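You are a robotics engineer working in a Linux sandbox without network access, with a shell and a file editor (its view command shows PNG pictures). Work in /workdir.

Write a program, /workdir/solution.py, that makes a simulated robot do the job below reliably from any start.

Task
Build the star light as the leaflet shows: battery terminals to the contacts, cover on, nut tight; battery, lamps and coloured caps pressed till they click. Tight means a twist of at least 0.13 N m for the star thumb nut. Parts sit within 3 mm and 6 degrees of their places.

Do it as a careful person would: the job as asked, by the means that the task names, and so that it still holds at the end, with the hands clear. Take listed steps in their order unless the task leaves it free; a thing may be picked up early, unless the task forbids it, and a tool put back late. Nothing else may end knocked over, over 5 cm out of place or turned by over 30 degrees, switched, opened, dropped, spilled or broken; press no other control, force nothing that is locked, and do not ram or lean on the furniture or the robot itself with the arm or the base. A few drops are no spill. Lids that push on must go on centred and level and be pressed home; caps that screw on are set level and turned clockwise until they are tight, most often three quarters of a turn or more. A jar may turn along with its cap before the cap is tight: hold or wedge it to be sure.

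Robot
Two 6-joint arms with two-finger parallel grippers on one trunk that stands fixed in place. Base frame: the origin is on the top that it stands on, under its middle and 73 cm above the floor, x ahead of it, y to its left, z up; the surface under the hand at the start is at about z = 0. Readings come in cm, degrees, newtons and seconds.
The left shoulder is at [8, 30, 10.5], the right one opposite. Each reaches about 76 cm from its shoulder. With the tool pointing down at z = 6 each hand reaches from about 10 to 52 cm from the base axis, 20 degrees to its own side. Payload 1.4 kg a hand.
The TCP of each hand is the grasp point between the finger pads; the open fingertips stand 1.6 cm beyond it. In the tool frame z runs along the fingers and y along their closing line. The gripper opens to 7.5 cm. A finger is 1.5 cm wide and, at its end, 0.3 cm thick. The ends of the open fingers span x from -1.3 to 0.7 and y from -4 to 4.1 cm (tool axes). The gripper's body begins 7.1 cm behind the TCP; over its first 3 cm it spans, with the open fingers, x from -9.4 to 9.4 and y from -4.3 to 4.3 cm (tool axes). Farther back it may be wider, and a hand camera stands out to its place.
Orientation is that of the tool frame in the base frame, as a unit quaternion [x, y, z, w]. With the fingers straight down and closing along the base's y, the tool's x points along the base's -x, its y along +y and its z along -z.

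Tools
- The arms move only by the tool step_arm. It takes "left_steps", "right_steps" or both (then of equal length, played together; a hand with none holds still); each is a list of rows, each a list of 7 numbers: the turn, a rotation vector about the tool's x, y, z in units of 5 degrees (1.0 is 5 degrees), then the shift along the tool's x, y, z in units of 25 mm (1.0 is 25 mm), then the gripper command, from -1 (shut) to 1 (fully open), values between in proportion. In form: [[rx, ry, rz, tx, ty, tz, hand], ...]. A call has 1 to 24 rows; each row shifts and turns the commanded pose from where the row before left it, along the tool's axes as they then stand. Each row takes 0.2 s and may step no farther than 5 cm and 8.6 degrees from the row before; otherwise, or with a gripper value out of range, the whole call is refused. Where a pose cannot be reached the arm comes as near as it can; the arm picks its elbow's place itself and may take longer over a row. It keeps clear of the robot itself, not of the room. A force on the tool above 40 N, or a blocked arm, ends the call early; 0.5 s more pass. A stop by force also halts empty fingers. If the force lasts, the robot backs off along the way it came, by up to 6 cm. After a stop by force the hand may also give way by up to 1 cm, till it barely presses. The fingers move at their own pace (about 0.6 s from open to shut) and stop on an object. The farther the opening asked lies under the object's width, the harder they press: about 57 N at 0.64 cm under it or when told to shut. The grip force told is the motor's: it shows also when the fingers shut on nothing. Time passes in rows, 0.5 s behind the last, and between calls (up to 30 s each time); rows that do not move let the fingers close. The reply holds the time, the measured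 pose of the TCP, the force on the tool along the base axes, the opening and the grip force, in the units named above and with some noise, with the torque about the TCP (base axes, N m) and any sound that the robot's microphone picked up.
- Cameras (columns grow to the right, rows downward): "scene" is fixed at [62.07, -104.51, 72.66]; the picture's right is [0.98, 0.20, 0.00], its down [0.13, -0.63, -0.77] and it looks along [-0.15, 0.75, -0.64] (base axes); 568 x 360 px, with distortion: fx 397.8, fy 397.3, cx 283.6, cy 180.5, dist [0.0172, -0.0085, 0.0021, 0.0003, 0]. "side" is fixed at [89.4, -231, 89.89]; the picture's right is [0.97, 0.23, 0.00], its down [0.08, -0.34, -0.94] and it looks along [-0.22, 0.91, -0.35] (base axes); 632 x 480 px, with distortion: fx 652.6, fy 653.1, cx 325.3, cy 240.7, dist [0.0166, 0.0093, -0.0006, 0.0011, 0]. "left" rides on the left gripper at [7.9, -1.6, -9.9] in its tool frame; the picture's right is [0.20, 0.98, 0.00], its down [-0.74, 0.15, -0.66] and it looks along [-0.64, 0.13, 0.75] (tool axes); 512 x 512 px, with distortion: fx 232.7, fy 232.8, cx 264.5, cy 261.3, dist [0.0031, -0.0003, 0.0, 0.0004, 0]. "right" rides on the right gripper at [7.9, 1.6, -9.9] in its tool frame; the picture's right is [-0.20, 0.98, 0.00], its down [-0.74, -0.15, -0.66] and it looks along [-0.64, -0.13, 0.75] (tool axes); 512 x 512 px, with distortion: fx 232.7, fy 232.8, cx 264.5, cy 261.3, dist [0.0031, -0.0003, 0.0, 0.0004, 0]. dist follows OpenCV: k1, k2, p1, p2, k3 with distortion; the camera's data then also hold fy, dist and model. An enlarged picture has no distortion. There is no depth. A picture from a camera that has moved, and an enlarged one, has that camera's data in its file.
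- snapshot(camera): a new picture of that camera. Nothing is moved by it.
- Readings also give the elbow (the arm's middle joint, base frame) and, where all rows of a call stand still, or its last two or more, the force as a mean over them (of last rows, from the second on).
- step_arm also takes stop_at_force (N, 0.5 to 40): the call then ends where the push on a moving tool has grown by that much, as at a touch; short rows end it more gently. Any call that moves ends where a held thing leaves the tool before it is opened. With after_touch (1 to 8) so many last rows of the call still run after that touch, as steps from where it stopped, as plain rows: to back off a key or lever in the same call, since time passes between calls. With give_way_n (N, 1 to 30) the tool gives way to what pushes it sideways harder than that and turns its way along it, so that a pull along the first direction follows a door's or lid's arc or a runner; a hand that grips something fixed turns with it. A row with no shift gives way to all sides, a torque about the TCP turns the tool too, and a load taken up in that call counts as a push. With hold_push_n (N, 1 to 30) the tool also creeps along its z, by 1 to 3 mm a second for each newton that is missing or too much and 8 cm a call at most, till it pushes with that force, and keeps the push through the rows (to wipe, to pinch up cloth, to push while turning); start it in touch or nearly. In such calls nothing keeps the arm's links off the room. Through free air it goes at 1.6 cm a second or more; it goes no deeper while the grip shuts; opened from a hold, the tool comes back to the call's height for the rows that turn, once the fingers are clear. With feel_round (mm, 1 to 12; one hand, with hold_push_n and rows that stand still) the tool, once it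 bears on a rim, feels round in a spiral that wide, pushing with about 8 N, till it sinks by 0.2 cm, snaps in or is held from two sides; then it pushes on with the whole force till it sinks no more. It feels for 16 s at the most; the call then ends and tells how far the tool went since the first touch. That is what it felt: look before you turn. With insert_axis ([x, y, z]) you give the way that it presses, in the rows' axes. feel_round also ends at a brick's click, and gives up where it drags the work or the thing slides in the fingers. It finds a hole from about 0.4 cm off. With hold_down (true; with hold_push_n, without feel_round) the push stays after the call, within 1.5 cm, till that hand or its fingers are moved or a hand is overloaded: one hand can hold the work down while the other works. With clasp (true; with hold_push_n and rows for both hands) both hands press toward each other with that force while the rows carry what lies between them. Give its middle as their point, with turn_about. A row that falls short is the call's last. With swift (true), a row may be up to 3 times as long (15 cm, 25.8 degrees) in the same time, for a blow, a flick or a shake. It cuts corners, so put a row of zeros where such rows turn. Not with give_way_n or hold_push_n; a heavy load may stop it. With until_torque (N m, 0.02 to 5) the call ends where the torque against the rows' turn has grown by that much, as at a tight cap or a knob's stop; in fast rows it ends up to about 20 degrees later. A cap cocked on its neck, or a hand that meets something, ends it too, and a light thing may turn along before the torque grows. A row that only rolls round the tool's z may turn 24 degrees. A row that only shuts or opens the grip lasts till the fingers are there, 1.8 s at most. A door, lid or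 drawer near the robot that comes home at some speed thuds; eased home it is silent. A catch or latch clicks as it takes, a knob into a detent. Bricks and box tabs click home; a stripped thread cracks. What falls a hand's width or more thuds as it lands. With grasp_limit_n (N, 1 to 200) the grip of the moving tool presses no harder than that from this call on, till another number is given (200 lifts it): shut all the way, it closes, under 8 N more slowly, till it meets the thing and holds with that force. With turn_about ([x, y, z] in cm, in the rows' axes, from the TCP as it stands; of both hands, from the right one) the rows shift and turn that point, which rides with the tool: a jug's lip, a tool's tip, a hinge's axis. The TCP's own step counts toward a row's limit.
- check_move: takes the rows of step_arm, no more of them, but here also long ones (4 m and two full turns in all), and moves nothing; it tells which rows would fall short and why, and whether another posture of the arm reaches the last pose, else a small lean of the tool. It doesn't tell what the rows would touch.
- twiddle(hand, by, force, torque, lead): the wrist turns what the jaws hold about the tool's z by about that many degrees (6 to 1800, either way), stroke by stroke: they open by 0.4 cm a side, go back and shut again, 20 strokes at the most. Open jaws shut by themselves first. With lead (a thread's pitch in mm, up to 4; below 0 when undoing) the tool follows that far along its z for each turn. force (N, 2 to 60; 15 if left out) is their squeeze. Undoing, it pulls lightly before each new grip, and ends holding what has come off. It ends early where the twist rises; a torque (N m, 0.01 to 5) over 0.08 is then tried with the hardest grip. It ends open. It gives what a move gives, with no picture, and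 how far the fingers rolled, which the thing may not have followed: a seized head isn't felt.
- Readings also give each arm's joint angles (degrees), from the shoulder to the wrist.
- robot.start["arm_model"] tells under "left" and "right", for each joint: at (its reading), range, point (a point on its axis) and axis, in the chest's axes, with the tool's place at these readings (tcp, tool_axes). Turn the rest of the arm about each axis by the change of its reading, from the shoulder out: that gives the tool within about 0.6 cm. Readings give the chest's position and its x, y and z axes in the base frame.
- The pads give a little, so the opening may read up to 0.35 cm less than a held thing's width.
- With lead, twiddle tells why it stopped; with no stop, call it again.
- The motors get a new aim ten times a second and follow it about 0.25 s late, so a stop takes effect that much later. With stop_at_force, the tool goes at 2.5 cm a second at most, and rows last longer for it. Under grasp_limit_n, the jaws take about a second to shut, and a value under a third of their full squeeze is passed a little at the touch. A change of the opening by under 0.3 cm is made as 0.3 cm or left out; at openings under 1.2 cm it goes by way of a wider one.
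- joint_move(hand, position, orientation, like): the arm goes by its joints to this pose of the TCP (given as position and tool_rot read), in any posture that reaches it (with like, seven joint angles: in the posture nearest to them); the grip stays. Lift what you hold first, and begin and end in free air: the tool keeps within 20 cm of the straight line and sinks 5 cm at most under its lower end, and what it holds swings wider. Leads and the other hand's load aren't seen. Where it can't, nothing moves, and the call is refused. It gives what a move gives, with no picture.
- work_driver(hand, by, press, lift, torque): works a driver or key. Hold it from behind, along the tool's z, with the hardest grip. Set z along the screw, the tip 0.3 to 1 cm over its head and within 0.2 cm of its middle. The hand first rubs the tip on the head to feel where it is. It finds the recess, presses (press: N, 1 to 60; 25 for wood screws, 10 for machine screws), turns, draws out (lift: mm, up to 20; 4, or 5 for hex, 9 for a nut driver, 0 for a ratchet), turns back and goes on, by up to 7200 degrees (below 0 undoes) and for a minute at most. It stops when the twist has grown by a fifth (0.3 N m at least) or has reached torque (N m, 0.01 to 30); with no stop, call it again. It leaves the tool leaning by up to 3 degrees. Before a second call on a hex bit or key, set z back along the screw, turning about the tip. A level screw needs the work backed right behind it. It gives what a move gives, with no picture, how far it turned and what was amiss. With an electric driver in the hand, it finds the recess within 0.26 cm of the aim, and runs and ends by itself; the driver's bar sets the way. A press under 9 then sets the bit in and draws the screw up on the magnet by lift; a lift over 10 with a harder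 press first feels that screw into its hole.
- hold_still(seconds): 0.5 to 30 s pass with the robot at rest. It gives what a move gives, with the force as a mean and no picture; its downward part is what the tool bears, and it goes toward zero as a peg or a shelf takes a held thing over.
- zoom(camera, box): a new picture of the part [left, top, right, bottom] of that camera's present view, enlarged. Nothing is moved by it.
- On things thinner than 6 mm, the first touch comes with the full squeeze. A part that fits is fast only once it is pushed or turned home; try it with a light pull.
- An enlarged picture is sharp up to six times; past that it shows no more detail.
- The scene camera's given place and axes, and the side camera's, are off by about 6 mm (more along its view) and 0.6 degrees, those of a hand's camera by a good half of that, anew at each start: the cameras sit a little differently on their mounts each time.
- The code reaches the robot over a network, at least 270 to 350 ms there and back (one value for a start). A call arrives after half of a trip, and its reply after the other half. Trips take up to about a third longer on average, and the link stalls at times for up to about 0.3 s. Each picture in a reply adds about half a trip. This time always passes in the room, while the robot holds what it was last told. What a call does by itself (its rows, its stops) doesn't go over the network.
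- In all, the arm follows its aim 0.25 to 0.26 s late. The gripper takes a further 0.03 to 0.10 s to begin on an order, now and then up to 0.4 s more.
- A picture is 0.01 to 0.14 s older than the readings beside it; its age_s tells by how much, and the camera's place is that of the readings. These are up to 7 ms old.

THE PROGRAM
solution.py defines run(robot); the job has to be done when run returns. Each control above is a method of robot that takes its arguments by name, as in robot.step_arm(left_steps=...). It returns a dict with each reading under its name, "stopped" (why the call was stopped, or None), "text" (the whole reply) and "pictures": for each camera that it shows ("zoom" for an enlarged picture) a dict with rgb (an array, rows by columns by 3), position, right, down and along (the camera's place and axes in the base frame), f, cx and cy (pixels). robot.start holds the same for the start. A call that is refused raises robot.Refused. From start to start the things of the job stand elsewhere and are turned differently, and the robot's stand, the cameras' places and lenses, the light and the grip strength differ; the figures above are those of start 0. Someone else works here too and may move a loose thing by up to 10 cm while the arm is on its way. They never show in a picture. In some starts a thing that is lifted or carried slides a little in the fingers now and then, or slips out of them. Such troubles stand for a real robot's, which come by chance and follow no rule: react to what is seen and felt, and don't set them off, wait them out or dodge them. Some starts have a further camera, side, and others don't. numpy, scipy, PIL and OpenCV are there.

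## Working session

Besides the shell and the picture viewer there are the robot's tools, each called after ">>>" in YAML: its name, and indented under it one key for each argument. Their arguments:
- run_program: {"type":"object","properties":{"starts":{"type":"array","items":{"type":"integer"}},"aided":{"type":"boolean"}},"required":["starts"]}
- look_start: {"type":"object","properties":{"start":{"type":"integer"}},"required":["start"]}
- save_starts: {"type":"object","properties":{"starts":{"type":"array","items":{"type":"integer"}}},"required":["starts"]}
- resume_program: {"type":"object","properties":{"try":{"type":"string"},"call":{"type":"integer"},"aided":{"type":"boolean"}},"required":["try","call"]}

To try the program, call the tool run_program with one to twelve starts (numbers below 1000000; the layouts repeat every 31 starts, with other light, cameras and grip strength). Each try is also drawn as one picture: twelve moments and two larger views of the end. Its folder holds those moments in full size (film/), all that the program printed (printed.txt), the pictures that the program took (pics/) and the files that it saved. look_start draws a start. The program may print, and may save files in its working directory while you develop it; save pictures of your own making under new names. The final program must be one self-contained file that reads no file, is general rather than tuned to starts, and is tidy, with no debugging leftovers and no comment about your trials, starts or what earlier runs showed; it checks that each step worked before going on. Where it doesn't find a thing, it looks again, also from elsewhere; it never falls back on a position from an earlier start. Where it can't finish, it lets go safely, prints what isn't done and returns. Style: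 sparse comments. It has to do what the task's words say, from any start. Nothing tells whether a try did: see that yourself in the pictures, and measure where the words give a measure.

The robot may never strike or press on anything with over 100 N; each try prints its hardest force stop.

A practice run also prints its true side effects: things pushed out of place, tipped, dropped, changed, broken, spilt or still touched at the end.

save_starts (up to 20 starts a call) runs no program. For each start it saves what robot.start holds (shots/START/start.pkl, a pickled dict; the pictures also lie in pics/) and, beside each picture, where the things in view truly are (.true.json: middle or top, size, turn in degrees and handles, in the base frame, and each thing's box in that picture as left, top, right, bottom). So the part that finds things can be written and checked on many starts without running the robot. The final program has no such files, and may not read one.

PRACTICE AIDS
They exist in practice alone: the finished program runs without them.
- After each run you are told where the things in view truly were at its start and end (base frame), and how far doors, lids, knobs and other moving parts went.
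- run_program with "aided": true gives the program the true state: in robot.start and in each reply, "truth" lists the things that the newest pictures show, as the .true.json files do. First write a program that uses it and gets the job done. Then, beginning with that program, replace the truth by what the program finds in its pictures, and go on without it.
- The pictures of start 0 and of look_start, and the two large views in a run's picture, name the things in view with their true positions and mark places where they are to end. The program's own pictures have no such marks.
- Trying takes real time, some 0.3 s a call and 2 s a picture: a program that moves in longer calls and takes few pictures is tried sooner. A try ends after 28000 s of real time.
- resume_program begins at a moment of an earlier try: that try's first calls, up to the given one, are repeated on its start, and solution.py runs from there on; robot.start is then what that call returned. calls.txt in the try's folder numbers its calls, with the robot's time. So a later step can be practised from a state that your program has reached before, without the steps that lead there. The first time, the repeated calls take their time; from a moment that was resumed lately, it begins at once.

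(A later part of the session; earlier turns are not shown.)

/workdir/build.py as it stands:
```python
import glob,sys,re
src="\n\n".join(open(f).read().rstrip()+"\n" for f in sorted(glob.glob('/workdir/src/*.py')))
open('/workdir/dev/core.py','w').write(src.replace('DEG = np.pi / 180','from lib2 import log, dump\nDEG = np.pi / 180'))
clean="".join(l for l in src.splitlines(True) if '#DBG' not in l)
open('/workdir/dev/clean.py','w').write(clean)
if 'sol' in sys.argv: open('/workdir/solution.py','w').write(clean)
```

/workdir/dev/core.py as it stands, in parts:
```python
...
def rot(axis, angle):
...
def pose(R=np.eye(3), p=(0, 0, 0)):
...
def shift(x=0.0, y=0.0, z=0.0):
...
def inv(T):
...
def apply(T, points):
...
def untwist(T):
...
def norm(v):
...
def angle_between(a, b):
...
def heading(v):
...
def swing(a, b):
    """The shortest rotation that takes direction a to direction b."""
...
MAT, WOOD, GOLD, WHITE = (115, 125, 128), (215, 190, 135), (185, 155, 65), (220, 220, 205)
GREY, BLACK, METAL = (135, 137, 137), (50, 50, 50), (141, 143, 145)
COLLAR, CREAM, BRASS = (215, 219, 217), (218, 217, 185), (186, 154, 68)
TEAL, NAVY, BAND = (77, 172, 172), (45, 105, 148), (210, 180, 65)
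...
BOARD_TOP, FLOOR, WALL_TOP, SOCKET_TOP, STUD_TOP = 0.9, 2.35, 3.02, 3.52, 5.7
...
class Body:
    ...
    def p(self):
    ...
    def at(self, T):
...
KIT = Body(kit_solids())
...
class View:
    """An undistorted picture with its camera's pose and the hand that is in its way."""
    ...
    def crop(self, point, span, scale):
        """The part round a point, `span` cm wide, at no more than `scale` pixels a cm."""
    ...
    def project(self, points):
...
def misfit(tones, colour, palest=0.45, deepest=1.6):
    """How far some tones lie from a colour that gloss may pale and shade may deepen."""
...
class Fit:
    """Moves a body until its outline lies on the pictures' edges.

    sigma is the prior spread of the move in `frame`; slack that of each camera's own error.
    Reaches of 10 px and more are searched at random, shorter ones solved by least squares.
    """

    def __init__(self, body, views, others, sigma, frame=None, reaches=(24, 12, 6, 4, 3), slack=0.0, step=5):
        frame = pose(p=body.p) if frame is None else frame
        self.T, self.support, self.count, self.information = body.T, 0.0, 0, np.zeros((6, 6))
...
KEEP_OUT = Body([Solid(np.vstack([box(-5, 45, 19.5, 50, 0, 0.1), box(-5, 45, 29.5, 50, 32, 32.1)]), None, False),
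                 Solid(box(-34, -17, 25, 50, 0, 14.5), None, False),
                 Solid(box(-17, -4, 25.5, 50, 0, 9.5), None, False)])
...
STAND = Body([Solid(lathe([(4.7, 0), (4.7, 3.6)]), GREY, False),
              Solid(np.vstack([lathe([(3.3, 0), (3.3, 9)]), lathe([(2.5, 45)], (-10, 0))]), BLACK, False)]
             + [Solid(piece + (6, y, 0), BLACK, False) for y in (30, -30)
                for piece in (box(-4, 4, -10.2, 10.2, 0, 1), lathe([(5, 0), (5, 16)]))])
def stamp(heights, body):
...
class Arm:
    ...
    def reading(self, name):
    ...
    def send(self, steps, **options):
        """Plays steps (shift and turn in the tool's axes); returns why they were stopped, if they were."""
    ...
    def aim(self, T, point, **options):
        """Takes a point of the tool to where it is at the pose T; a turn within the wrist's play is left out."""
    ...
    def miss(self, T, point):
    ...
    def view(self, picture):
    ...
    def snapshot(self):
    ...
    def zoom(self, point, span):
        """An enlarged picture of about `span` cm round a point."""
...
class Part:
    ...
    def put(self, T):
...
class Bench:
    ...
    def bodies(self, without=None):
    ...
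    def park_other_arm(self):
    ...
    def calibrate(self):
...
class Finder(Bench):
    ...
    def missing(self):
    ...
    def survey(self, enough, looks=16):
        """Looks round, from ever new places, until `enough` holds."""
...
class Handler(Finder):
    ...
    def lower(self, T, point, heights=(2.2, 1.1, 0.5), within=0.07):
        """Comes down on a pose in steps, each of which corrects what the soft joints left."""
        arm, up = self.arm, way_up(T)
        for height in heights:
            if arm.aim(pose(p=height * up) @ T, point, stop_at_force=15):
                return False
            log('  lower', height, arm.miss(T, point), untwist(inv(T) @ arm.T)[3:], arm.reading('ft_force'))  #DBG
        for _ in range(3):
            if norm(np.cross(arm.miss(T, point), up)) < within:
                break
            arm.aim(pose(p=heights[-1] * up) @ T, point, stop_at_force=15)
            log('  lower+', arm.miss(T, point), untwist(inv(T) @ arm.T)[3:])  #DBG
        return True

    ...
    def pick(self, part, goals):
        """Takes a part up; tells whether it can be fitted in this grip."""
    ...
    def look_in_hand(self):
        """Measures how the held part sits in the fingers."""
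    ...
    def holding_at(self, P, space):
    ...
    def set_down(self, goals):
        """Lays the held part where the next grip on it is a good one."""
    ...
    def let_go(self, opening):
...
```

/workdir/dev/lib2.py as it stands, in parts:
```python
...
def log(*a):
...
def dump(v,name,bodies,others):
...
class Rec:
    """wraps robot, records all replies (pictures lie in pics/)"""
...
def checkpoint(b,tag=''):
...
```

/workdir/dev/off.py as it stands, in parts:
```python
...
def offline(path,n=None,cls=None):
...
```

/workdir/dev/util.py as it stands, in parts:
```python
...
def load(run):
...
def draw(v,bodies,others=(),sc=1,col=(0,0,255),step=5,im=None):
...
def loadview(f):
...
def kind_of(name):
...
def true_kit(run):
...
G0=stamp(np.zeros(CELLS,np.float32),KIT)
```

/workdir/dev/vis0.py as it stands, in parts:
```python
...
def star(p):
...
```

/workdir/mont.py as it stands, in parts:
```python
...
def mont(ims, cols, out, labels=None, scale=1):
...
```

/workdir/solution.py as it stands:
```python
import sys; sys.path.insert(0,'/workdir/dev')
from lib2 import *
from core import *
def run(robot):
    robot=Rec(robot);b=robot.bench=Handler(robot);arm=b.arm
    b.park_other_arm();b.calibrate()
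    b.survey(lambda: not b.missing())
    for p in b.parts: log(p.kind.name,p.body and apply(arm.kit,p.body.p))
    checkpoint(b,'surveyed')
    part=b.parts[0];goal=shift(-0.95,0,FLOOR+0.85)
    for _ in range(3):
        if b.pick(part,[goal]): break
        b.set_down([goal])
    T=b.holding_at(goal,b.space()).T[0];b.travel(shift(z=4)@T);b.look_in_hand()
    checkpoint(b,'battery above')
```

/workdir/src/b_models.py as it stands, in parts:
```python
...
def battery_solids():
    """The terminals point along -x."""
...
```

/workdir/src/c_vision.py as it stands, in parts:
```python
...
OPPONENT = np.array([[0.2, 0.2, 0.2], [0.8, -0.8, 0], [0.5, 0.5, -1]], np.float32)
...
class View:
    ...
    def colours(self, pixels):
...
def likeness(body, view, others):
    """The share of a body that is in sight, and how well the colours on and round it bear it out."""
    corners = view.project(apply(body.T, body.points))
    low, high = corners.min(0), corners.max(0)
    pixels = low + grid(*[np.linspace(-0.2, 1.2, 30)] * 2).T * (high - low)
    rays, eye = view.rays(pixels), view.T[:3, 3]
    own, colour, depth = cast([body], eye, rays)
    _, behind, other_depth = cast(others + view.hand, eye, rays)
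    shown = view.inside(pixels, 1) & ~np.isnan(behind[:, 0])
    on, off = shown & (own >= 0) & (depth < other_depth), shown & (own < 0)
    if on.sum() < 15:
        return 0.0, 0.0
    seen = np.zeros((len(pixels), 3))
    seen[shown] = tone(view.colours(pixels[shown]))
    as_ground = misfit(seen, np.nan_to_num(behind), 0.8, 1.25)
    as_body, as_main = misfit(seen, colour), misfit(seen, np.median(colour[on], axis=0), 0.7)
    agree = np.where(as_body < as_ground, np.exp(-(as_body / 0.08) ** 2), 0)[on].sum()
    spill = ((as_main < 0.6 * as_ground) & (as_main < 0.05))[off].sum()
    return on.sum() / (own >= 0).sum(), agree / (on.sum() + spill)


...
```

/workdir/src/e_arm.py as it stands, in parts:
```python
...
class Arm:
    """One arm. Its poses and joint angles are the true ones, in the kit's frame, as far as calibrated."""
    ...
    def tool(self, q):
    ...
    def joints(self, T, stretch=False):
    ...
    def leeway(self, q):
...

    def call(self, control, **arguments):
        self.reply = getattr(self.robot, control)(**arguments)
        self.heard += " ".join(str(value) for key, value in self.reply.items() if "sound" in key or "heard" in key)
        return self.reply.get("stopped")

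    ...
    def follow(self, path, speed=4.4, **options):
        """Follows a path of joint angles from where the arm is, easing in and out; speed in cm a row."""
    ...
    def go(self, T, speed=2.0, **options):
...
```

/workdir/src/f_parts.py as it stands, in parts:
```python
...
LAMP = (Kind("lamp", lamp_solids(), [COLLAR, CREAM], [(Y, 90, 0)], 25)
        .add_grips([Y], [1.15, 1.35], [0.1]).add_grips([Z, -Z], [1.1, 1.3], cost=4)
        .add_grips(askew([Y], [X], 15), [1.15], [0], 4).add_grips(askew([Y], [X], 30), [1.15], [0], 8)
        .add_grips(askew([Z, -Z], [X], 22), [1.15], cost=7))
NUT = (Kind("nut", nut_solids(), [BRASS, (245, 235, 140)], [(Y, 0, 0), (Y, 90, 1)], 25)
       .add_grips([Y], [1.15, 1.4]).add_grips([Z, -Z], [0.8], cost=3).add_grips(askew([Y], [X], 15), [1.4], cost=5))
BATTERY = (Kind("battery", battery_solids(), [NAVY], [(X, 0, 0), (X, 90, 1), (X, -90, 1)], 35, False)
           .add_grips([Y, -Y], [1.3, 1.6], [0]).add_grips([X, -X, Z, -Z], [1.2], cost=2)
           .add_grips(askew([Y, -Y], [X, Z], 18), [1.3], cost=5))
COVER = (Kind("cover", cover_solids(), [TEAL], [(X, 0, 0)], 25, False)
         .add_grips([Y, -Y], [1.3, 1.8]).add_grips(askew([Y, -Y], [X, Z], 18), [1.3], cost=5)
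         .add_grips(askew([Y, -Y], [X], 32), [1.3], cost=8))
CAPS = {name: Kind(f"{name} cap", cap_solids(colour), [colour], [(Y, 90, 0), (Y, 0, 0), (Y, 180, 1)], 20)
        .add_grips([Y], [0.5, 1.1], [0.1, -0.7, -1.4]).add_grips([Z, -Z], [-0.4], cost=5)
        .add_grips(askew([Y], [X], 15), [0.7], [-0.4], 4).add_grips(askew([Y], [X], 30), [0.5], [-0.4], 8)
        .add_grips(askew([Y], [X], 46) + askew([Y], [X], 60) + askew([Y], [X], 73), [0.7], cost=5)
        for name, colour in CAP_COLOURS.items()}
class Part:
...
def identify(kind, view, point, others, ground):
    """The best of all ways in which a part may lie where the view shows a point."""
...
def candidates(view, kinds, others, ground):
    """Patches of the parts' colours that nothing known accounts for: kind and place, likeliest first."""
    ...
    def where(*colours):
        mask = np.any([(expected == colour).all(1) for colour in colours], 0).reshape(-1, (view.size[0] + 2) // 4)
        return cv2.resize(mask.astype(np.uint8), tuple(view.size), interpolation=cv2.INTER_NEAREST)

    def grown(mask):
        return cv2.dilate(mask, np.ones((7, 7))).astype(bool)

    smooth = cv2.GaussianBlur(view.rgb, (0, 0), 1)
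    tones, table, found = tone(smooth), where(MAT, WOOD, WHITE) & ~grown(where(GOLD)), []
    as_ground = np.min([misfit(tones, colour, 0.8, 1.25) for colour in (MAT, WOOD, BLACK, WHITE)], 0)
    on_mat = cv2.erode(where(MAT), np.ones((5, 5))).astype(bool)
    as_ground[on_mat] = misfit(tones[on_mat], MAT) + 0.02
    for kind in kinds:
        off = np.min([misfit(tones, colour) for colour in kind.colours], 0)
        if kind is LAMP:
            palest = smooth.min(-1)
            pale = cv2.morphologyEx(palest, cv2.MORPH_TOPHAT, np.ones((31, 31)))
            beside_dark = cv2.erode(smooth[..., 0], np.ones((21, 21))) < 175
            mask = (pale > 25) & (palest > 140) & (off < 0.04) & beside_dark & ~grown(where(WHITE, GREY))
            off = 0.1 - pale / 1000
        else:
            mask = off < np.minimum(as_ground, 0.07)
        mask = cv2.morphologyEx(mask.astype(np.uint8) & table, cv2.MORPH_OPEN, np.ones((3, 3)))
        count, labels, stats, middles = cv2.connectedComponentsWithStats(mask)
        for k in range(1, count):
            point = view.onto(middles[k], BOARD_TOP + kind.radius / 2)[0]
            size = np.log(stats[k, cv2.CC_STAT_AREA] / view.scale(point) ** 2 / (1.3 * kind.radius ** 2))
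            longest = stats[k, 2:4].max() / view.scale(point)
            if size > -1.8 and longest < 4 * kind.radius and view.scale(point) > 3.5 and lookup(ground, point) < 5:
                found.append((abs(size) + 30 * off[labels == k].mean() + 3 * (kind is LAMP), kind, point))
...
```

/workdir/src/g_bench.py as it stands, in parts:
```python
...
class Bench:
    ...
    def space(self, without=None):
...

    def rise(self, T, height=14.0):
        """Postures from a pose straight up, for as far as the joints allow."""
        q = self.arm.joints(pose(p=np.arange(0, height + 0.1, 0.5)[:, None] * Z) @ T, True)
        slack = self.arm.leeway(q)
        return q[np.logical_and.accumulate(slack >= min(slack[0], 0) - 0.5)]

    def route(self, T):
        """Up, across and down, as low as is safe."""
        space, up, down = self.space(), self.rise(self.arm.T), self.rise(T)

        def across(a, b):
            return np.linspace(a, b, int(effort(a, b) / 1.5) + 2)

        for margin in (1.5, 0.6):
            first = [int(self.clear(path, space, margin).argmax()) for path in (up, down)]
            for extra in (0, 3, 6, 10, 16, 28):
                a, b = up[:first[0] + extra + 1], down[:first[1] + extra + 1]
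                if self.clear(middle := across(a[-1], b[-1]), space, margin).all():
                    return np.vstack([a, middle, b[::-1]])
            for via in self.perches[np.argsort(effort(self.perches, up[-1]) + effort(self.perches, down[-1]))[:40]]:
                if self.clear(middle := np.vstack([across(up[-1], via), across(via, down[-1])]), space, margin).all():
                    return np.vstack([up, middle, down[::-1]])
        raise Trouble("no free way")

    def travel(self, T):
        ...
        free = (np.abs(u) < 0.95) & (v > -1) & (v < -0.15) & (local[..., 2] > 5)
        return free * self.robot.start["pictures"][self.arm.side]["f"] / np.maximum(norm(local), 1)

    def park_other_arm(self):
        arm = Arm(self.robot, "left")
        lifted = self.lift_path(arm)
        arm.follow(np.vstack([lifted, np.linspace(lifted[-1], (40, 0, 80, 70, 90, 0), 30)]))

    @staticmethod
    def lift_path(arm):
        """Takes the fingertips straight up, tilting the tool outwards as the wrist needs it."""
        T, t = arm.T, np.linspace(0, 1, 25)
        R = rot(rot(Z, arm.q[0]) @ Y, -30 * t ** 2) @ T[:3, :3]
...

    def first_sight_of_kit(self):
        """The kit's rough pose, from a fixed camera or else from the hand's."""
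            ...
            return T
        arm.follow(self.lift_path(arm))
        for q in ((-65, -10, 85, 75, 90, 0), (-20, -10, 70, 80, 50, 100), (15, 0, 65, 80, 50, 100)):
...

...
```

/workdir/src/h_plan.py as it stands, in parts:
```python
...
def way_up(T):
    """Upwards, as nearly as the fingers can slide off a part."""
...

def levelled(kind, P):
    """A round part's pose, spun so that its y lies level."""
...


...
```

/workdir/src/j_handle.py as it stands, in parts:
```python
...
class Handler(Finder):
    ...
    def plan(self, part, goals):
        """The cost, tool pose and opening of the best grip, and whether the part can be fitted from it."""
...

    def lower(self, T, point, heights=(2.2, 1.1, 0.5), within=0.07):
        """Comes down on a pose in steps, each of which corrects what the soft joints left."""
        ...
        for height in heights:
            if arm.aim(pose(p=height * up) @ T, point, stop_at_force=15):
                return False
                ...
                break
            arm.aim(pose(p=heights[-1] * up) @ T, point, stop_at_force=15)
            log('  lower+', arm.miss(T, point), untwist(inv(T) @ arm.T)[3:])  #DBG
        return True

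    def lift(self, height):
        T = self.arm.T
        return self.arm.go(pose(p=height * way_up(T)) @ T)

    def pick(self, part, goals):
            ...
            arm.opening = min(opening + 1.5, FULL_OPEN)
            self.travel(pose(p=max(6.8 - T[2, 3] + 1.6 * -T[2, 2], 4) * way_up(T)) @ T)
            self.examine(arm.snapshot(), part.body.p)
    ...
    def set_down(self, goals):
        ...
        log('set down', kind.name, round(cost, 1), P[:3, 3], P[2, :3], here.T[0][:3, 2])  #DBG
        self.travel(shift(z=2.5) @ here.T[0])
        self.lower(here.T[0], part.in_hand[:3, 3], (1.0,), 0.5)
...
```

```bash
cd /workdir && export OMP_NUM_THREADS=1 && python3 - <<'E'
s=open('src/e_arm.py').read()
s=s.replace('''    def call(self''','''    def raised(self, T, height, up=Z):
        """Postures from a pose upwards, the tool leaning outwards as far as the joints need it."""
        across = rot(Z, self.joints(T, True)[0] - heading(self.kit[:3, 0])) @ Y
        heights = np.linspace(0, height, int(height / 0.5) + 2)
        q = self.joints(pose(rot(across, -np.arange(50.0)) @ T[:3, :3], T[:3, 3] + heights[:, None, None] * up), True)
        slack = np.minimum(self.leeway(q), min(self.leeway(q[0, 0]), 0.5) - 0.05)
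        return q[np.arange(len(q)), slack.round(2).argmax(1)]

    def call(self''')
open('src/e_arm.py','w').write(s)
s=open('src/g_bench.py').read()
a=s.index('    def rise');b=s.index('    def route')
s=s[:a]+s[b:]
s=s.replace("space, up, down = self.space(), self.rise(self.arm.T), self.rise(T)","space, up, down = self.space(), self.arm.raised(self.arm.T, 18), self.arm.raised(T, 18)")
s=s.replace("(0, 3, 6, 10, 16, 28)","(0, 3, 6, 10, 16, 24, 36)")
s=s.replace("lifted = self.lift_path(arm)","lifted = arm.raised(arm.T, 11)").replace("arm.follow(self.lift_path(arm))","arm.follow(arm.raised(arm.T, 11))")
a=s.index('    @staticmethod\n    def lift_path');b=s.index('    def first_sight')
s=s[:a]+s[b:]
open('src/g_bench.py','w').write(s)
s=open('src/h_plan.py').read()
s=s.replace('''def levelled''','''def levelled''')
open('src/h_plan.py','w').write(s)
s=open('src/j_handle.py').read()
s=s.replace('''    def lower(self''','''    def above(self, T, height):
        return self.arm.tool(self.arm.raised(T, height, way_up(T))[-1])

    def lower(self''')
s=s.replace("pose(p=height * up) @ T","self.above(T, height)").replace("pose(p=heights[-1] * up) @ T","self.above(T, heights[-1])")
s=s.replace("return self.arm.go(pose(p=height * way_up(T)) @ T)","return self.arm.follow(self.arm.raised(T, height, way_up(T)), 2)")
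s=s.replace("self.travel(pose(p=max(6.8 - T[2, 3] + 1.6 * -T[2, 2], 4) * way_up(T)) @ T)","self.travel(self.above(T, max(6.8 - T[2, 3] - 1.6 * T[2, 2], 4)))")
s=s.replace("self.travel(shift(z=2.5) @ here.T[0])","self.travel(self.above(here.T[0], 2.5))")
open('src/j_handle.py','w').write(s)
E
python3 build.py && cd dev && python3 - <<'E'
from off import *
b=offline('/workdir/runs/010_start20/cp34.pkl',37);p=b.parts[0];p.put(pickle.load(open('/workdir/runs/010_start20/d0037_confirm.pkl','rb'))['bodies'][0])
c,T,o,w,d=b.plan(p,[shift(-.95,0,3.2)]);b.arm.opening=5.6
print(b.arm.raised(T,18)[::4]);t0=time.time();print(len(b.route(b.above(T,5.5))),time.time()-t0)
a=Arm(b.robot,'left');print(a.raised(a.T,11)[::4])
E
cat t19.py >/dev/null; python3 t19.py | awk '{fp+=$4; print} END {print fp}' | grep -v "miss \[\]" | cut -c1-150; python3 t16.py | grep -v merit
```

```text
[[ 79.95  56.4   48.66  86.21 104.95 -39.63]
 [ 79.93  53.58  48.89  86.79 104.95 -39.64]
 [ 79.9   51.12  48.44  87.7  104.95 -39.64]
 [ 79.87  47.6   49.65  87.02 104.95 -39.64]
 [ 79.85  44.45  50.19  86.62 104.94 -39.64]
 [ 79.82  41.64  50.14  86.48 104.94 -39.64]
 [ 79.79  39.18  49.52  86.56 104.93 -39.64]
 [ 79.76  37.06  48.35  86.86 104.92 -39.64]
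 [ 79.73  35.29  46.6   87.37 104.91 -39.64]
 [ 79.7   32.36  46.87  86.04 104.89 -39.63]]
46 0.03224539756774902
[[-0.18 24.69 74.37 80.59 90.46 -0.76]
 [-0.18 25.28 69.13 85.24 90.46 -0.76]
 [-0.18 22.   68.83 84.82 90.46 -0.76]
 [-0.18 19.01 68.19 84.46 90.46 -0.76]
 [-0.18 17.39 65.75 85.51 90.46 -0.76]
 [-0.18 14.95 64.47 85.23 90.46 -0.76]]
008_start19/wide2.view 20 fp 15 miss [('lamp', [-27.0, 16.0, 2.0])] 0.26
008_start19/wide5.view 30 fp 16 miss [('nut', [-35.0, -10.0, 1.0]), ('lamp', [-27.0, 16.0, 2.0])] 0.26
/008_start3/wide4.view 35 fp 16 miss [('lamp', [-33.0, 19.0, 1.0]), ('lamp', [-25.0, -7.0, 2.0])] 0.25
/008_start8/wide1.view 34 fp 22 miss [('nut', [-33.0, -10.0, 2.0])] 0.25
643
blue cap 0.9/0.34 0.7/0.41 0.93/0.37 0.81/0.35 0.83/0.52
battery 0.68/0.3 0.77/0.3 0.63/0.38 0.78/0.37
lamp 0.74/0.0 0.58/0.0 0.76/0.0 0.67/0.05 0.8/0.04 0.8/0.07 0.53/0.0 0.48/0.08 0.58/0.0 0.63/0.0 0.54/0.18 0.75/0.08 0.62/0.18 0.64/0.0 0.64/0.08 0.36/0.0 0.72/0.04 0.71/0.0 0.78/0.0 0.79/0.0 0.55/0.01 0.74/0.0 0.65/0.01 0.53/0.02 0.76/0.0 0.64/0.0 0.51/0.11
nut 0.79/0.26 0.82/0.21 0.46/0.2 0.75/0.3 0.8/0.24 0.79/0.35
cover 0.91/0.44 0.72/0.32 0.9/0.36 0.79/0.31 0.96/0.44 0.78/0.45 0.84/0.27
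red cap 0.91/0.26 0.91/0.3 0.8/0.3 0.86/0.21 0.83/0.2
pink cap 0.81/0.49 0.91/0.58 0.77/0.47 0.85/0.57 0.89/0.49 0.81/0.39 0.76/0.52
yellow cap 0.91/0.3 0.94/0.31 0.81/0.33 0.93/0.28 0.92/0.25
green cap 0.7/0.13 0.89/0.02 0.7/0.18 0.91/0.12 0.74/0.0 0.81/0.0
```

```bash
cd /workdir && export OMP_NUM_THREADS=1 && python3 - <<'E'
s=open('src/f_parts.py').read()
s=s.replace('''    as_ground = np.min([misfit(tones, colour, 0.8, 1.25) for colour in (MAT, WOOD, BLACK, WHITE)], 0)
    on_mat = cv2.erode(where(MAT), np.ones((5, 5))).astype(bool)
    as_ground[on_mat] = misfit(tones[on_mat], MAT) + 0.02
''','''    as_ground = np.min([misfit(tones, colour, 0.7, 1.2) for colour in (MAT, WOOD, (165, 135, 85), BLACK, WHITE)], 0)
''')
s=s.replace("off = np.min([misfit(tones, colour) for colour in kind.colours], 0)","off = np.min([misfit(tones, colour, 0.85, 1.3) for colour in kind.colours], 0)").replace("np.minimum(as_ground, 0.07)","np.minimum(as_ground, 0.08)")
s=s.replace("[BRASS, (245, 235, 140)]","[BRASS, (245, 230, 125), (140, 100, 30)]").replace("battery_solids(), [NAVY]","battery_solids(), [NAVY, (100, 145, 190)]")
open('src/f_parts.py','w').write(s)
E
python3 build.py && cd dev && python3 t19.py | awk '{fp+=$4; print} END {print fp}' | grep -v "miss \[\]" | cut -c1-150; cat > t23.py <<'E'
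from util import *
KINDS=[BATTERY,COVER,NUT,LAMP,*CAPS.values()];R={}
for run in sorted(glob.glob('/workdir/runs/008_start*')):
    K=true_kit(run);stand=STAND.at(inv(K));G=stamp(stamp(G0.copy(),stand),KEEP_OUT)
    for f in sorted(glob.glob(run+'/wide*.view'))[::2]:
        v=loadview(f);tr=[(kind_of(t['name']),apply(inv(K),np.array(t['centre']))) for t in v.d['truth'] if kind_of(t['name'])]
        for k,p in candidates(v,KINDS,[KIT,stand],G):
            near=[k2 for k2,p2 in tr if norm((p-p2)[:2])<k2.radius+.5]
            if near and k not in near: continue
            R.setdefault((k.name if 'cap' not in k.name else 'cap',bool(near)),[]).append(identify(k,v,p,[KIT,stand],G).merit)
for k in sorted(R): print(k,len(R[k]),np.sort(R[k])[:12] if k[1] else np.sort(R[k])[::-1][:12])
E
python3 t23.py
```

```text
008_start19/wide5.view 21 fp 8 miss [('lamp', [-27.0, 16.0, 2.0])] 0.29
/008_start3/wide4.view 16 fp 3 miss [('lamp', [-33.0, 19.0, 1.0]), ('lamp', [-25.0, -7.0, 2.0])] 0.28
206
('battery', True) 5 [0.64 0.69 0.69 0.7  0.81]
('cap', False) 1 [0.07]
('cap', True) 68 [0.48 0.53 0.62 0.64 0.65 0.66 0.66 0.67 0.71 0.73 0.73 0.73]
('cover', False) 1 [0.59]
('cover', True) 12 [0.35 0.64 0.64 0.66 0.66 0.69 0.7  0.71 0.71 0.8  0.85 0.85]
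('lamp', False) 98 [0.64 0.59 0.41 0.4  0.4  0.39 0.39 0.38 0.38 0.38 0.37 0.36]
('lamp', True) 22 [0.29 0.46 0.49 0.49 0.55 0.56 0.58 0.58 0.58 0.62 0.64 0.64]
('nut', True) 3 [0.74 0.76 0.78]
```

```bash
cd /workdir/dev && export OMP_NUM_THREADS=1 && grep "cand lamp" ../runs/010_start20/log.txt ../runs/010_start12/log.txt | cut -c12-; cat > t23.py <<'E'
from util import *
R=[]
for run in sorted(glob.glob('/workdir/runs/008_start*')):
    K=true_kit(run);stand=STAND.at(inv(K));G=stamp(stamp(G0.copy(),stand),KEEP_OUT)
    for f in sorted(glob.glob(run+'/wide*.view'))[::2]:
        v=loadview(f);tr=[(kind_of(t['name']),apply(inv(K),np.array(t['centre']))) for t in v.d['truth'] if kind_of(t['name'])]
        for k,p in candidates(v,[LAMP],[KIT,stand],G):
            if any(norm((p-p2)[:2])<k2.radius+.5 for k2,p2 in tr): continue
            fit=identify(k,v,p,[KIT,stand],G);c=v.crop(p,8,30)
            R.append((fit.merit,fit.support,cv2.resize(draw(c,[k.shape.at(fit.T)],[KIT],4,step=2),(200,200))))
R.sort(key=lambda r:-r[0])
mont([r[2] for r in R[:21]],7,'/tmp/a.png',['%.2f %.2f'%r[:2] for r in R[:21]],1)
E
python3 t23.py
```

```text
_start20/log.txt:[20 32s] cand lamp [-31.45   9.53   1.67] lamp 0.58 5
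_start20/log.txt:[21 32s] cand lamp [-18.84   1.01   1.67] lamp 0.61 4
_start20/log.txt:[22 32s] cand lamp [-25.55 -14.06   1.67] lamp 0.76 3
_start20/log.txt:[23 32s] cand lamp [-25.42  -9.78   1.67] lamp 0.68 2
_start20/log.txt:[24 32s] cand lamp [-39.3   31.87   1.67] lamp 0.28 1
_start20/log.txt:[25 32s] cand lamp [-45.71 -10.84   1.67] lamp 0.24 1
_start20/log.txt:[26 32s] cand lamp [-36.47  27.04   1.67] lamp 0.27 1
_start20/log.txt:[34 54s] cand lamp [ 13.58 -14.96   1.67] lamp 0.46 4
_start12/log.txt:[23 42s] cand lamp [-26.47   8.36   1.67] lamp 0.64 5
_start12/log.txt:[24 42s] cand lamp [-26.29 -10.95   1.67] lamp 0.7 4
_start12/log.txt:[25 42s] cand lamp [-24.4   -2.32   1.67] lamp 0.69 3
_start12/log.txt:[26 42s] cand lamp [-32.31   4.42   1.67] lamp 0.55 2
_start12/log.txt:[27 42s] cand lamp [-31.1   17.45   1.67] lamp 0.56 1
```

View /tmp/a.png

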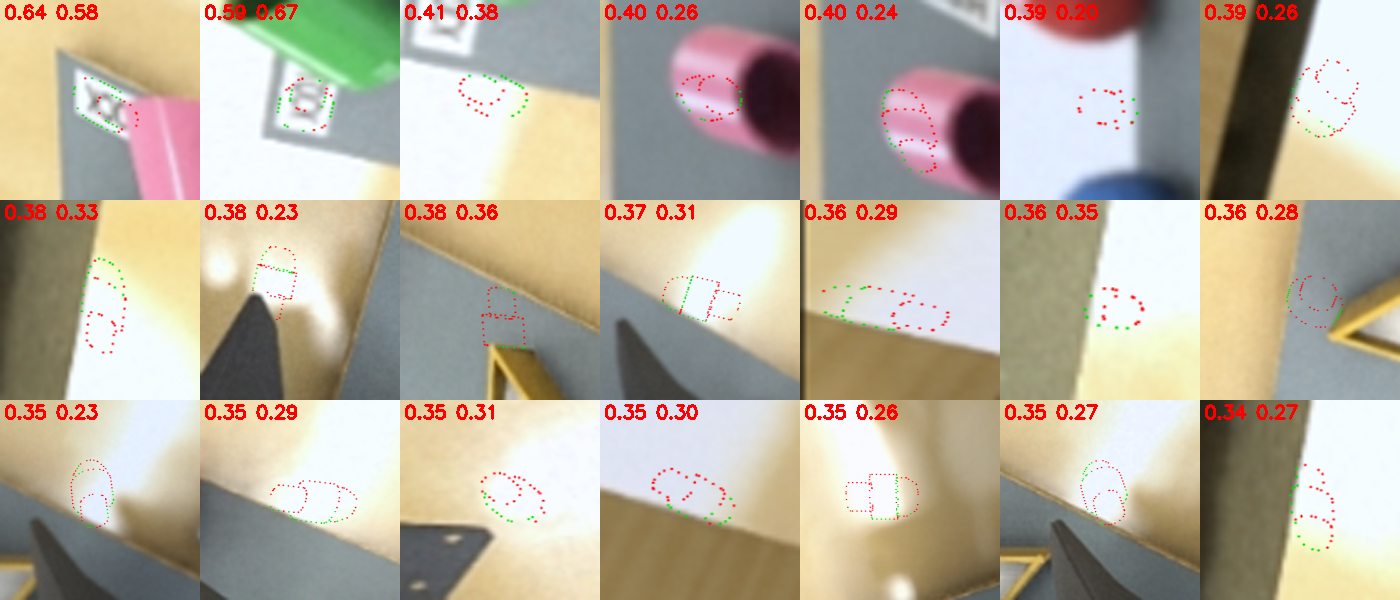

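```bash
cd /workdir && export OMP_NUM_THREADS=1 && python3 - <<'E'
s=open('src/c_vision.py').read()
s=s.replace('''    return on.sum() / (own >= 0).sum(), agree / (on.sum() + spill)
''','''    expected, found = ((c - c.mean(0)) @ OPPONENT.T * (1, 1, 1.5) for c in (colour[on], view.colours(pixels[on])))
    pattern = ((expected * found).mean() + 3) / (np.sqrt((expected ** 2).mean() * (found ** 2).mean() + 9)
                                                  if False else (expected ** 2).mean() + 3)
    return on.sum() / (own >= 0).sum(), agree / (on.sum() + spill) * np.clip(0.3 + 1.4 * pattern, 0.3, 1)
''').replace('''(np.sqrt((expected ** 2).mean() * (found ** 2).mean() + 9)
                                                  if False else (expected ** 2).mean() + 3)''','''((expected ** 2).mean() + 3)''')
open('src/c_vision.py','w').write(s)
E
python3 build.py && cd dev && python3 t23.py; python3 t16.py | grep -v merit
```

```text
blue cap 0.9/0.31 0.59/0.4 0.93/0.34 0.81/0.31 0.83/0.52
battery 0.68/0.3 0.77/0.3 0.63/0.38 0.78/0.37
lamp 0.74/0.0 0.58/0.0 0.76/0.0 0.67/0.03 0.8/0.04 0.8/0.06 0.53/0.0 0.48/0.06 0.58/0.0 0.63/0.0 0.54/0.11 0.75/0.08 0.62/0.14 0.64/0.0 0.64/0.08 0.36/0.0 0.72/0.04 0.71/0.0 0.78/0.0 0.79/0.0 0.55/0.01 0.74/0.0 0.65/0.01 0.53/0.01 0.76/0.0 0.64/0.0 0.51/0.11
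nut 0.79/0.26 0.82/0.21 0.25/0.2 0.71/0.3 0.8/0.24 0.79/0.35
cover 0.91/0.4 0.72/0.21 0.9/0.25 0.79/0.19 0.96/0.24 0.77/0.24 0.84/0.17
red cap 0.91/0.26 0.91/0.3 0.8/0.3 0.86/0.21 0.83/0.2
pink cap 0.81/0.49 0.91/0.58 0.77/0.41 0.85/0.57 0.89/0.49 0.81/0.36 0.76/0.51
yellow cap 0.91/0.24 0.94/0.17 0.81/0.33 0.93/0.16 0.92/0.2
green cap 0.7/0.11 0.89/0.01 0.7/0.18 0.91/0.1 0.74/0.0 0.81/0.0
```

```bash
cd /workdir && export OMP_NUM_THREADS=1 && cat > src/k_fit.py <<'E'
# ------------------------------------------------------------ fitting parts

class Fitter(Handler):
    """Brings parts to their places on the star."""

    def sight(self, goal):
        """Where a place on the star lies, as seen from here."""
        arm, point = self.arm, goal[:3, 3]
        others = self.bodies() + ([self.held.kind.shape.at(arm.T @ self.held.in_hand)] if self.held else [])
        views = [arm.snapshot(), arm.zoom(point, 9)]
        views[1] = views[1].crop(point, 12, 35)
        fit = Fit(KIT, views, others, [0.15, 0.15, 0.1, 0.4, 0.4, 0.4], pose(p=point), (10, 5, 4, 3), step=4)
        log('sight', round(fit.support, 2), fit.count, fit.move); dump(views[1], 'sight', [KIT.at(fit.T)], others)  #DBG
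        return fit.T @ goal if fit.support > 0.35 else goal

    def bring(self, goal, height):
        """Holds the part a little above its place; returns the tool's pose with the part in place, and the opening."""
        arm, part = self.arm, self.held
        for _ in range(3):
            choice = self.holding_at(goal, self.space())
            if not np.isfinite(choice.cost[0]):
                return None, None
            T, before = choice.T[0], part.in_hand
            self.travel(self.above(T, height + 0.8))
            arm.aim(self.above(T, height), before[:3, 3])
            if not self.look_in_hand():
                return None, None
            if norm(untwist(inv(before) @ part.in_hand)[:3]) < 0.5 and angle_between(before[:3, 2], part.in_hand[:3, 2]) < 6:
                break
        P = self.sight(goal) @ inv(goal) @ T @ before
        if part.kind.is_round:
            held = T[:3, :3] @ part.in_hand[:3, :3]
            P = pose(swing(held[:, 2], P[:3, 2]) @ held, P[:3, 3])
        return P @ inv(part.in_hand), choice.opening[0]
E
python3 build.py && cat > dev/exp.py <<'E'
from lib2 import *
from core import *
import lib2
def show(b,tag,T,pt=np.array([0,0,1.])):
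    a=b.arm;log(tag,'miss',a.miss(T,pt),'rot',untwist(inv(T)@a.T)[3:],'F',a.reading('ft_force'),'w',a.width)
def text(b): log('   TEXT',b.arm.reply['text'].replace('\n',' | ')[:900]);log('   KEYS',list(b.arm.reply))
def snap(b,tag,p,span=10):
    import cv2,util
    v=b.arm.zoom(np.array(p,float),span);cv2.imwrite(f'd{lib2.REC.n-1:04d}_{tag}.jpg',util.u8(v));return v
def side(b,tag,p,cam='scene',half=30):
    import cv2
    v=View(b.robot.start['pictures'][cam]|{'rgb':np.zeros((360,568,3),np.uint8)});x,y=v.project(apply(b.arm.kit,np.array(p,float)))
    r=b.robot.zoom(camera=cam,box=[int(x-half*1.5),int(y-half),int(x+half*1.5),int(y+half)]);cv2.imwrite(f'd{lib2.REC.n-1:04d}_{tag}.jpg',r['pictures']['zoom']['rgb'][:,:,::-1])
def fetch(b,part,goals):
    for _ in range(4):
        if b.pick(part,goals): return
        b.set_down(goals)
def begin(robot,cls):
    robot=Rec(robot);b=robot.bench=cls(robot)
    b.park_other_arm();b.calibrate();b.survey(lambda: not b.missing());checkpoint(b,'surveyed');return b
E
cat > solution.py <<'E'
import sys; sys.path.insert(0,'/workdir/dev')
from exp import *
def run(robot):
    b=begin(robot,Fitter);arm=b.arm
    part=b.parts[0];goal=shift(-0.93,0,FLOOR+0.86)
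    fetch(b,part,[goal])
    T,op=b.bring(goal,3.0);pt=part.in_hand[:3,3]
    checkpoint(b,'battery above')
    b.lower(T,pt,(2.2,1.7));b.lower(T,pt,(1.0,.6));side(b,'side',goal[:3,3])
    for h in (.3,0,-.3):
        arm.aim(shift(z=h)@T,pt,stop_at_force=10);show(b,f'down {h}',T)
    text(b)
    for f in (5,10,15,20,25,30):
        arm.send(np.zeros((6,6)),hold_push_n=f);show(b,f'push {f}',T)
        if 'click' in arm.reply['text']: text(b);break
    text(b)
    b.let_go(op);snap(b,'after',goal[:3,3]);part.put(goal);part.fitted=True
    checkpoint(b,'battery done')
E
```

```text
(no output)
```

>>> run_program:
  starts: [7,20]

```text
start 7: the program ran to its end; ended at 129 s after 72 calls; force stops 0; side effects: none; picture: runs/011_start7/film.png
truly, at the start (base frame, cm): star battery cover middle [20.0, 7.6, 2.0], turned -64.0 degrees; block battery middle [22.5, -4.2, 1.8], turned 49.0 degrees; star thumb nut middle [17.4, -12.6, 1.6], turned 95.0 degrees; push-in lamp middle [7.4, 0.8, 0.8], turned -49.0 degrees; red lamp cap middle [63.1, -45.4, 2.8], turned 158.0 degrees; push-in lamp middle [12.2, -8.4, 1.7], turned 126.0 degrees; green lamp cap middle [55.3, -33.3, 2.8], turned 83.0 degrees; push-in lamp middle [17.1, -3.8, 1.7], turned 59.0 degrees; yellow lamp cap middle [63.4, -32.8, 2.8], turned 121.0 degrees; push-in lamp middle [21.8, -10.5, 1.7], turned 30.0 degrees; blue lamp cap middle [70.9, -34.8, 2.8], turned 175.0 degrees; push-in lamp middle [26.1, 9.0, 1.7], turned -45.0 degrees; pink lamp cap middle [53.1, -43.2, 2.8], turned 29.0 degrees; star light case middle [43.6, -17.2, 3.3], turned -45.0 degrees; star light kit board middle [43.3, -17.5, 1.1], turned -45.0 degrees; kraft party bag middle [46.3, 19.4, 5.9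]
truly, at the end (base frame, cm): star battery cover middle [20.0, 7.6, 2.0], turned -64.0 degrees; block battery middle [41.9, -17.7, 3.4], turned -44.0 degrees; star thumb nut middle [17.4, -12.6, 1.6], turned 95.0 degrees; push-in lamp middle [7.4, 0.8, 0.8], turned -49.0 degrees; red lamp cap middle [63.1, -45.4, 2.8], turned 157.0 degrees; push-in lamp middle [12.2, -8.4, 1.7], turned 126.0 degrees; green lamp cap middle [55.3, -33.2, 2.8], turned 83.0 degrees; push-in lamp middle [17.1, -3.8, 1.7], turned 59.0 degrees; yellow lamp cap middle [63.4, -32.8, 2.8], turned 121.0 degrees; push-in lamp middle [21.8, -10.5, 1.7], turned 30.0 degrees; blue lamp cap middle [70.9, -34.8, 2.8], turned 175.0 degrees; push-in lamp middle [26.1, 9.0, 1.7], turned -45.0 degrees; pink lamp cap middle [53.1, -43.1, 2.8], turned 29.0 degrees; star light case middle [43.6, -17.2, 3.3], turned -45.0 degrees; star light kit board middle [43.3, -17.5, 1.1], turned -45.0 degrees; favour jar lid middle [57.6, 8.1, 8.1], turned 135.0 degrees
truly, parts that move: car drawer slides from 0 (shut) to 375 (open) mm: 0 at the start, 0 to 0 on the way, 0 at the end

start 20: the program crashed; ended at 112 s after 60 calls; force stops 0; side effects: wk battery is still touched; picture: runs/011_start20/film.png
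truly, at the start (base frame, cm): star battery cover middle [21.1, -2.7, 2.1], turned -69.0 degrees; block battery middle [21.3, 9.9, 1.5], turned -57.0 degrees; star thumb nut middle [19.9, -12.8, 1.6], turned -132.0 degrees; push-in lamp middle [14.4, -10.2, 1.7], turned -61.0 degrees; red lamp cap middle [64.4, -28.8, 2.8], turned 166.0 degrees; push-in lamp middle [26.6, 10.4, 1.7], turned -55.0 degrees; green lamp cap middle [75.0, -45.9, 1.9], turned 48.0 degrees; push-in lamp middle [29.9, -4.4, 1.7], turned 28.0 degrees; yellow lamp cap middle [72.9, -32.6, 2.8], turned -81.0 degrees; push-in lamp middle [6.4, 0.1, 0.8], turned 156.0 degrees; blue lamp cap middle [56.5, -43.3, 2.8], turned -61.0 degrees; push-in lamp middle [17.6, -7.4, 1.7], turned -22.0 degrees; pink lamp cap middle [48.5, -42.3, 2.8], turned 161.0 degrees; kraft party bag middle [43.3, 20.9, 5.9]; star light case middle [43.6, -17.2, 3.3], turned -45.0 degrees; star light kit board middle [43.3, -17.5, 1.1], turned -45.0 degrees
truly, at the end (base frame, cm): star battery cover middle [21.1, -2.7, 2.1], turned -69.0 degrees; block battery middle [21.2, 9.9, 5.2], turned -58.0 degrees; star thumb nut middle [19.9, -12.8, 1.6], turned -132.0 degrees; push-in lamp middle [14.4, -10.2, 1.7], turned -61.0 degrees; red lamp cap middle [64.4, -28.8, 2.8], turned 166.0 degrees; push-in lamp middle [26.6, 10.4, 1.7], turned -55.0 degrees; green lamp cap middle [75.0, -45.9, 1.9], turned 48.0 degrees; push-in lamp middle [29.9, -4.4, 1.7], turned 28.0 degrees; yellow lamp cap middle [72.9, -32.6, 2.8], turned -81.0 degrees; push-in lamp middle [6.4, 0.1, 0.8], turned 156.0 degrees; blue lamp cap middle [56.5, -43.3, 2.8], turned -61.0 degrees; push-in lamp middle [17.6, -7.4, 1.7], turned -22.0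 degrees; pink lamp cap middle [48.5, -42.3, 2.8], turned 161.0 degrees; kraft party bag middle [43.3, 20.9, 5.9]; favour box middle [10.5, 58.1, 3.3], turned 50.0 degrees; favour box middle [4.3, 51.6, 3.3], turned 43.0 degrees
Traceback (most recent call last):
  File "solution.py", line 9, in run
    b.lower(T,pt,(2.2,1.7));b.lower(T,pt,(1.0,.6));side(b,'side',goal[:3,3])
    ~~~~~~~^^^^^^^^^^^^^^^^
  File "/workdir/dev/core.py", line 1277, in lower
    arm, up = self.arm, way_up(T)
                        ~~~~~~^^^
  File "/workdir/dev/core.py", line 1106, in way_up
    return unit(Z - T[..., 2:3, 1] * T[..., :3, 1])
                    ~^^^^^^^^^^^^^
TypeError: 'NoneType' object is not subscriptable
```

```bash
cd /workdir && cat > L <<'E'
#!/bin/bash
# L run_start [from-pattern]
f=/workdir/runs/$1/log.txt
sed -n "/${2:-CHECKPOINT surveyed}/,\$p" $f | sed 's/np.float64//g; s/  */ /g' | cut -c1-${3:-220}
E
chmod +x L; ./L 011_start7 "" 1000; ./L 011_start20; python3 mont.py /tmp/a.png 4 0.75 $(ls runs/011_start7/d*.jpg | tail -6) $(ls runs/011_start20/d*.jpg | tail -2)
```

```text
[40 78s] CHECKPOINT surveyed
[43 86s] confirm battery [(0.66), (0.67)] 0.68 [ 0.01 -0.09 -0.05 -0.53 1.43 0.08] [-24.02 -4.13 1.71] [-0.02 -0.01 1. ]
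[43 86s] plan battery 0.0 open 4.15016 width 2.55016 True tool z [ 0.01 -0.02 -1. ] y [-1. -0.07 -0.01] [-0.05 -0.08 0.05 0.53 1.43 -0.08]
[44 90s] lower 2.2 [ 0.2 -0.07 2.57] [ 0.19 0.17 -0.36] [-0.9 -1.4 1.3]
[45 92s] lower 1.1 [ 0.05 -0.1 1.14] [ 0.3 0.2 -0.61] [ 0.4 -0.4 2.7]
[46 92s] lower 0.5 [-0.05 0.02 0.46] [ 0.35 0.1 -0.72] [ 0.9 -0.8 2.3]
[47 94s] at grip [-0.01 -0.03 0.04] [ 0.35 0.1 -0.72] [ 0. -0.9 3.2]
[48 95s] closed 2.54 2.55016 30.9 [ 0.01 0.04 -0.12]
[50 97s] in hand battery 0.51 0.46 [-0. -0.12 -0.1 0.56 -0.49 0.51] at [-0.04 -0.14 1.23] 2.54
[53 103s] in hand battery 0.68 0.68 [-0.07 -0.03 0.11 0.57 -0.59 0.4 ] at [-0.12 -0.18 1.34] 2.54
[55 103s] sight 0.74 877 [-0.01 0.06 -0.06 0.15 0.11 0.05]
[55 103s] CHECKPOINT battery above
[56 105s] lower 2.2 [0.06 0.13 2.27] [ 0.55 -0.79 0.4 ] [-1.1 -0.3 0.8]
[57 106s] lower 1.7 [-0.06 -0.04 1.56] [ 0.78 -0.52 0.4 ] [2.2 0.4 0.7]
[58 107s] lower 1.0 [0.04 0.05 1.12] [ 0.59 -0.68 0.51] [-0.8 -0.8 1.1]
[59 108s] lower 0.6 [ 0.06 -0.02 0.63] [ 0.59 -0.69 0.61] [ 0. -0.7 1.9]
[61 110s] down 0.3 miss [ 0.01 -0.01 0.24] rot [ 0.54 -0.79 0.61] F [ 0.5 -0.6 0.9] w 2.52
[62 111s] down 0 miss [ 0.04 -0.04 0.04] rot [ 0.54 -0.79 0.61] F [0.2 0.2 1.1] w 2.52
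[63 112s] down -0.3 miss [-0.05 -0.02 -0.07] rot [ 0.54 -0.79 0.61] F [ 3.1 -1.5 8.2] w 2.52
[63 112s] TEXT clock: 111.9 | left_position: [31.3, 51.35, 24.11] | left_tool_rot: [-0.328, 0.91, 0.088, 0.24] | left_ft_force: [-0.1, 0.1, 0.4] | left_torque: [0.01, 0.0, -0.01] | left_grip_width: 7.5 | left_grasp_force: 0.1 | left_joint angles: [-40.1, 0.0, 0.0, 79.7, 70.7, 90.0, -0.4] | left_elbow: [7.49, 31.31, 36.92] | right_position: [41.61, -17.43, 4.93] | right_tool_rot: [0.361, 0.933, 0.01, -0.01] | right_ft_force: [3.1, -1.5, 8.2] | right_torque: [-0.01, 0.09, 0.0] | right_grip_width: 2.52 | right_grasp_force: 30.1 | right_joint angles: [13.2, 30.4, 0.0, 83.5, 66.5, 88.4, 55.5] | right_elbow: [21.02, -26.51, 33.31] | right joints allow a turn about the tool's z of: [60.0, -180.0] | chest position: [0.01, -0.01, 10.51] | chest axes: [[1.0, 0.0, 0.0001], [0.0, 1.0, 0.0], [-0.0001, 0.0, 1.0]]
[63 112s] KEYS ['stopped', 'text', 'clock', 'left_position', 'left_tool_rot', 'left_ft_force', 'left_torque', 'left_grip_width', 'left_grasp_force', 'left_joint angles', 'left_elbow', 'right_position', 'right_tool_rot', 'right_ft_force', 'right_torque', 'right_grip_width', 'right_grasp_force', 'right_joint angles', 'right_elbow', "right joints allow a turn about the tool's z of", 'chest position', 'chest axes', 'pictures']
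[64 114s] push 5 miss [-0.07 0.01 -0.06] rot [ 0.48 -0.65 0.61] F [-0.3 -2.8 5.5] w 2.52
[65 116s] SOUND heard snap
[65 116s] push 10 miss [-0.01 -0.01 -0.22] rot [ 0.6 -0.94 0.76] F [ 2. -1.5 10.5] w 2.52
[66 118s] push 15 miss [-0.02 -0.01 -0.27] rot [ 0.49 -0.9 0.76] F [ 3.4 -2.3 15.6] w 2.52
[67 120s] push 20 miss [-0.04 -0.02 -0.35] rot [ 0.28 -0.81 0.76] F [ 3.4 -4.2 19.6] w 2.52
[68 122s] push 25 miss [-0.15 -0.13 -0.53] rot [ 0.47 -0.65 0.76] F [ 1.2 -4.1 25.1] w 2.52
[69 124s] push 30 miss [-0.19 -0.22 -0.81] rot [ 0.6 -0.33 0.87] F [ 2.1 -4.3 28.3] w 2.54
[69 124s] TEXT clock: 124.1 | left_position: [31.31, 51.36, 24.12] | left_tool_rot: [-0.328, 0.91, 0.088, 0.24] | left_ft_force: [-0.9, 0.7, 0.9] | left_mean force: [0.04, 0.03, 0.12] | left_torque: [0.01, 0.05, -0.05] | left_grip_width: 7.5 | left_grasp_force: 0.1 | left_joint angles: [-40.1, 0.0, 0.0, 79.7, 70.7, 90.0, -0.4] | left_elbow: [7.49, 31.31, 36.92] | right_position: [41.38, -17.48, 4.19] | right_tool_rot: [0.363, 0.932, 0.011, -0.014] | right_ft_force: [2.1, -4.3, 28.3] | right_mean force: [2.21, -4.46, 27.55] | right_torque: [-0.26, -0.03, -0.03] | right_grip_width: 2.54 | right_grasp_force: 30.5 | right_joint angles: [13.1, 30.4, 0.0, 85.3, 64.9, 88.1, 55.6] | right_elbow: [20.91, -26.52, 33.3] | right joints allow a turn about the tool's z of: [60.0, -180.0] | chest position: [0.01, -0.01, 10.51] | chest axes: [[1.0, 0.0, 0.0004], [0.0, 1.0, -0.0002], [-0.0004, 0.0002, 1.0]]
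[69 124s] KEYS ['stopped', 'text', 'clock', 'left_position', 'left_tool_rot', 'left_ft_force', 'left_mean force', 'left_torque', 'left_grip_width', 'left_grasp_force', 'left_joint angles', 'left_elbow', 'right_position', 'right_tool_rot', 'right_ft_force', 'right_mean force', 'right_torque', 'right_grip_width', 'right_grasp_force', 'right_joint angles', 'right_elbow', "right joints allow a turn about the tool's z of", 'chest position', 'chest axes', 'pictures']
[72 128s] CHECKPOINT battery done
[47 87s] CHECKPOINT surveyed
[50 92s] confirm battery [(0.74), (0.81)] 0.76 [-0.72 0.08 -0.39 2.11 2.63 0.31] [-35.13 5.12 0.97] [0.27 0.09 0.96]
[50 92s] plan battery 3.9 open 4.15016 width 2.55016 True tool z [ 0.28 0.04 -0.96] y [-0.19 -0.98 -0.09] [-1.09 -0.03 1.03 1.91 37.36 -1.03]
[53 98s] confirm battery [(0.89), (0.91)] 0.88 [ 0.5 -0.01 0.03 -0.31 -0.96 -0.11] [-34.68 5. 1.14] [0.28 0.09 0.95]
[53 98s] plan battery 4.1 open 4.15016 width 2.55016 True tool z [ 0.3 0.03 -0.95] y [-0.19 -0.98 -0.09] [ 0.48 0. -0.03 -0.31 0.96 0.11]
[54 104s] lower 2.2 [ 0.15 -0.15 2.34] [0.1 0.61 0.35] [-0.2 -5.3 -0.8]
[55 105s] lower 1.1 [ 0.22 -0.41 1.23] [-0.45 1.19 0.13] [-0.4 -0.1 0.9]
[56 107s] lower 0.5 [-0.07 -0.02 0.43] [-0.47 1.2 0.23] [-1.9 -7.3 -0.6]
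[57 108s] at grip [ 0.16 -0.11 -0.22] [-0.34 1. 0.32] [ 0.4 8.3 -0.3]
[58 109s] closed 2.56 2.55016 32.0 [-0.04 0.27 -0.12]
[60 111s] in hand battery 0.75 0.68 [ 0.14 -0.01 -0.16 -1.5 0.01 -0.05] at [0.03 0.01 0.88] 2.56
[60 111s] CHECKPOINT battery above
```

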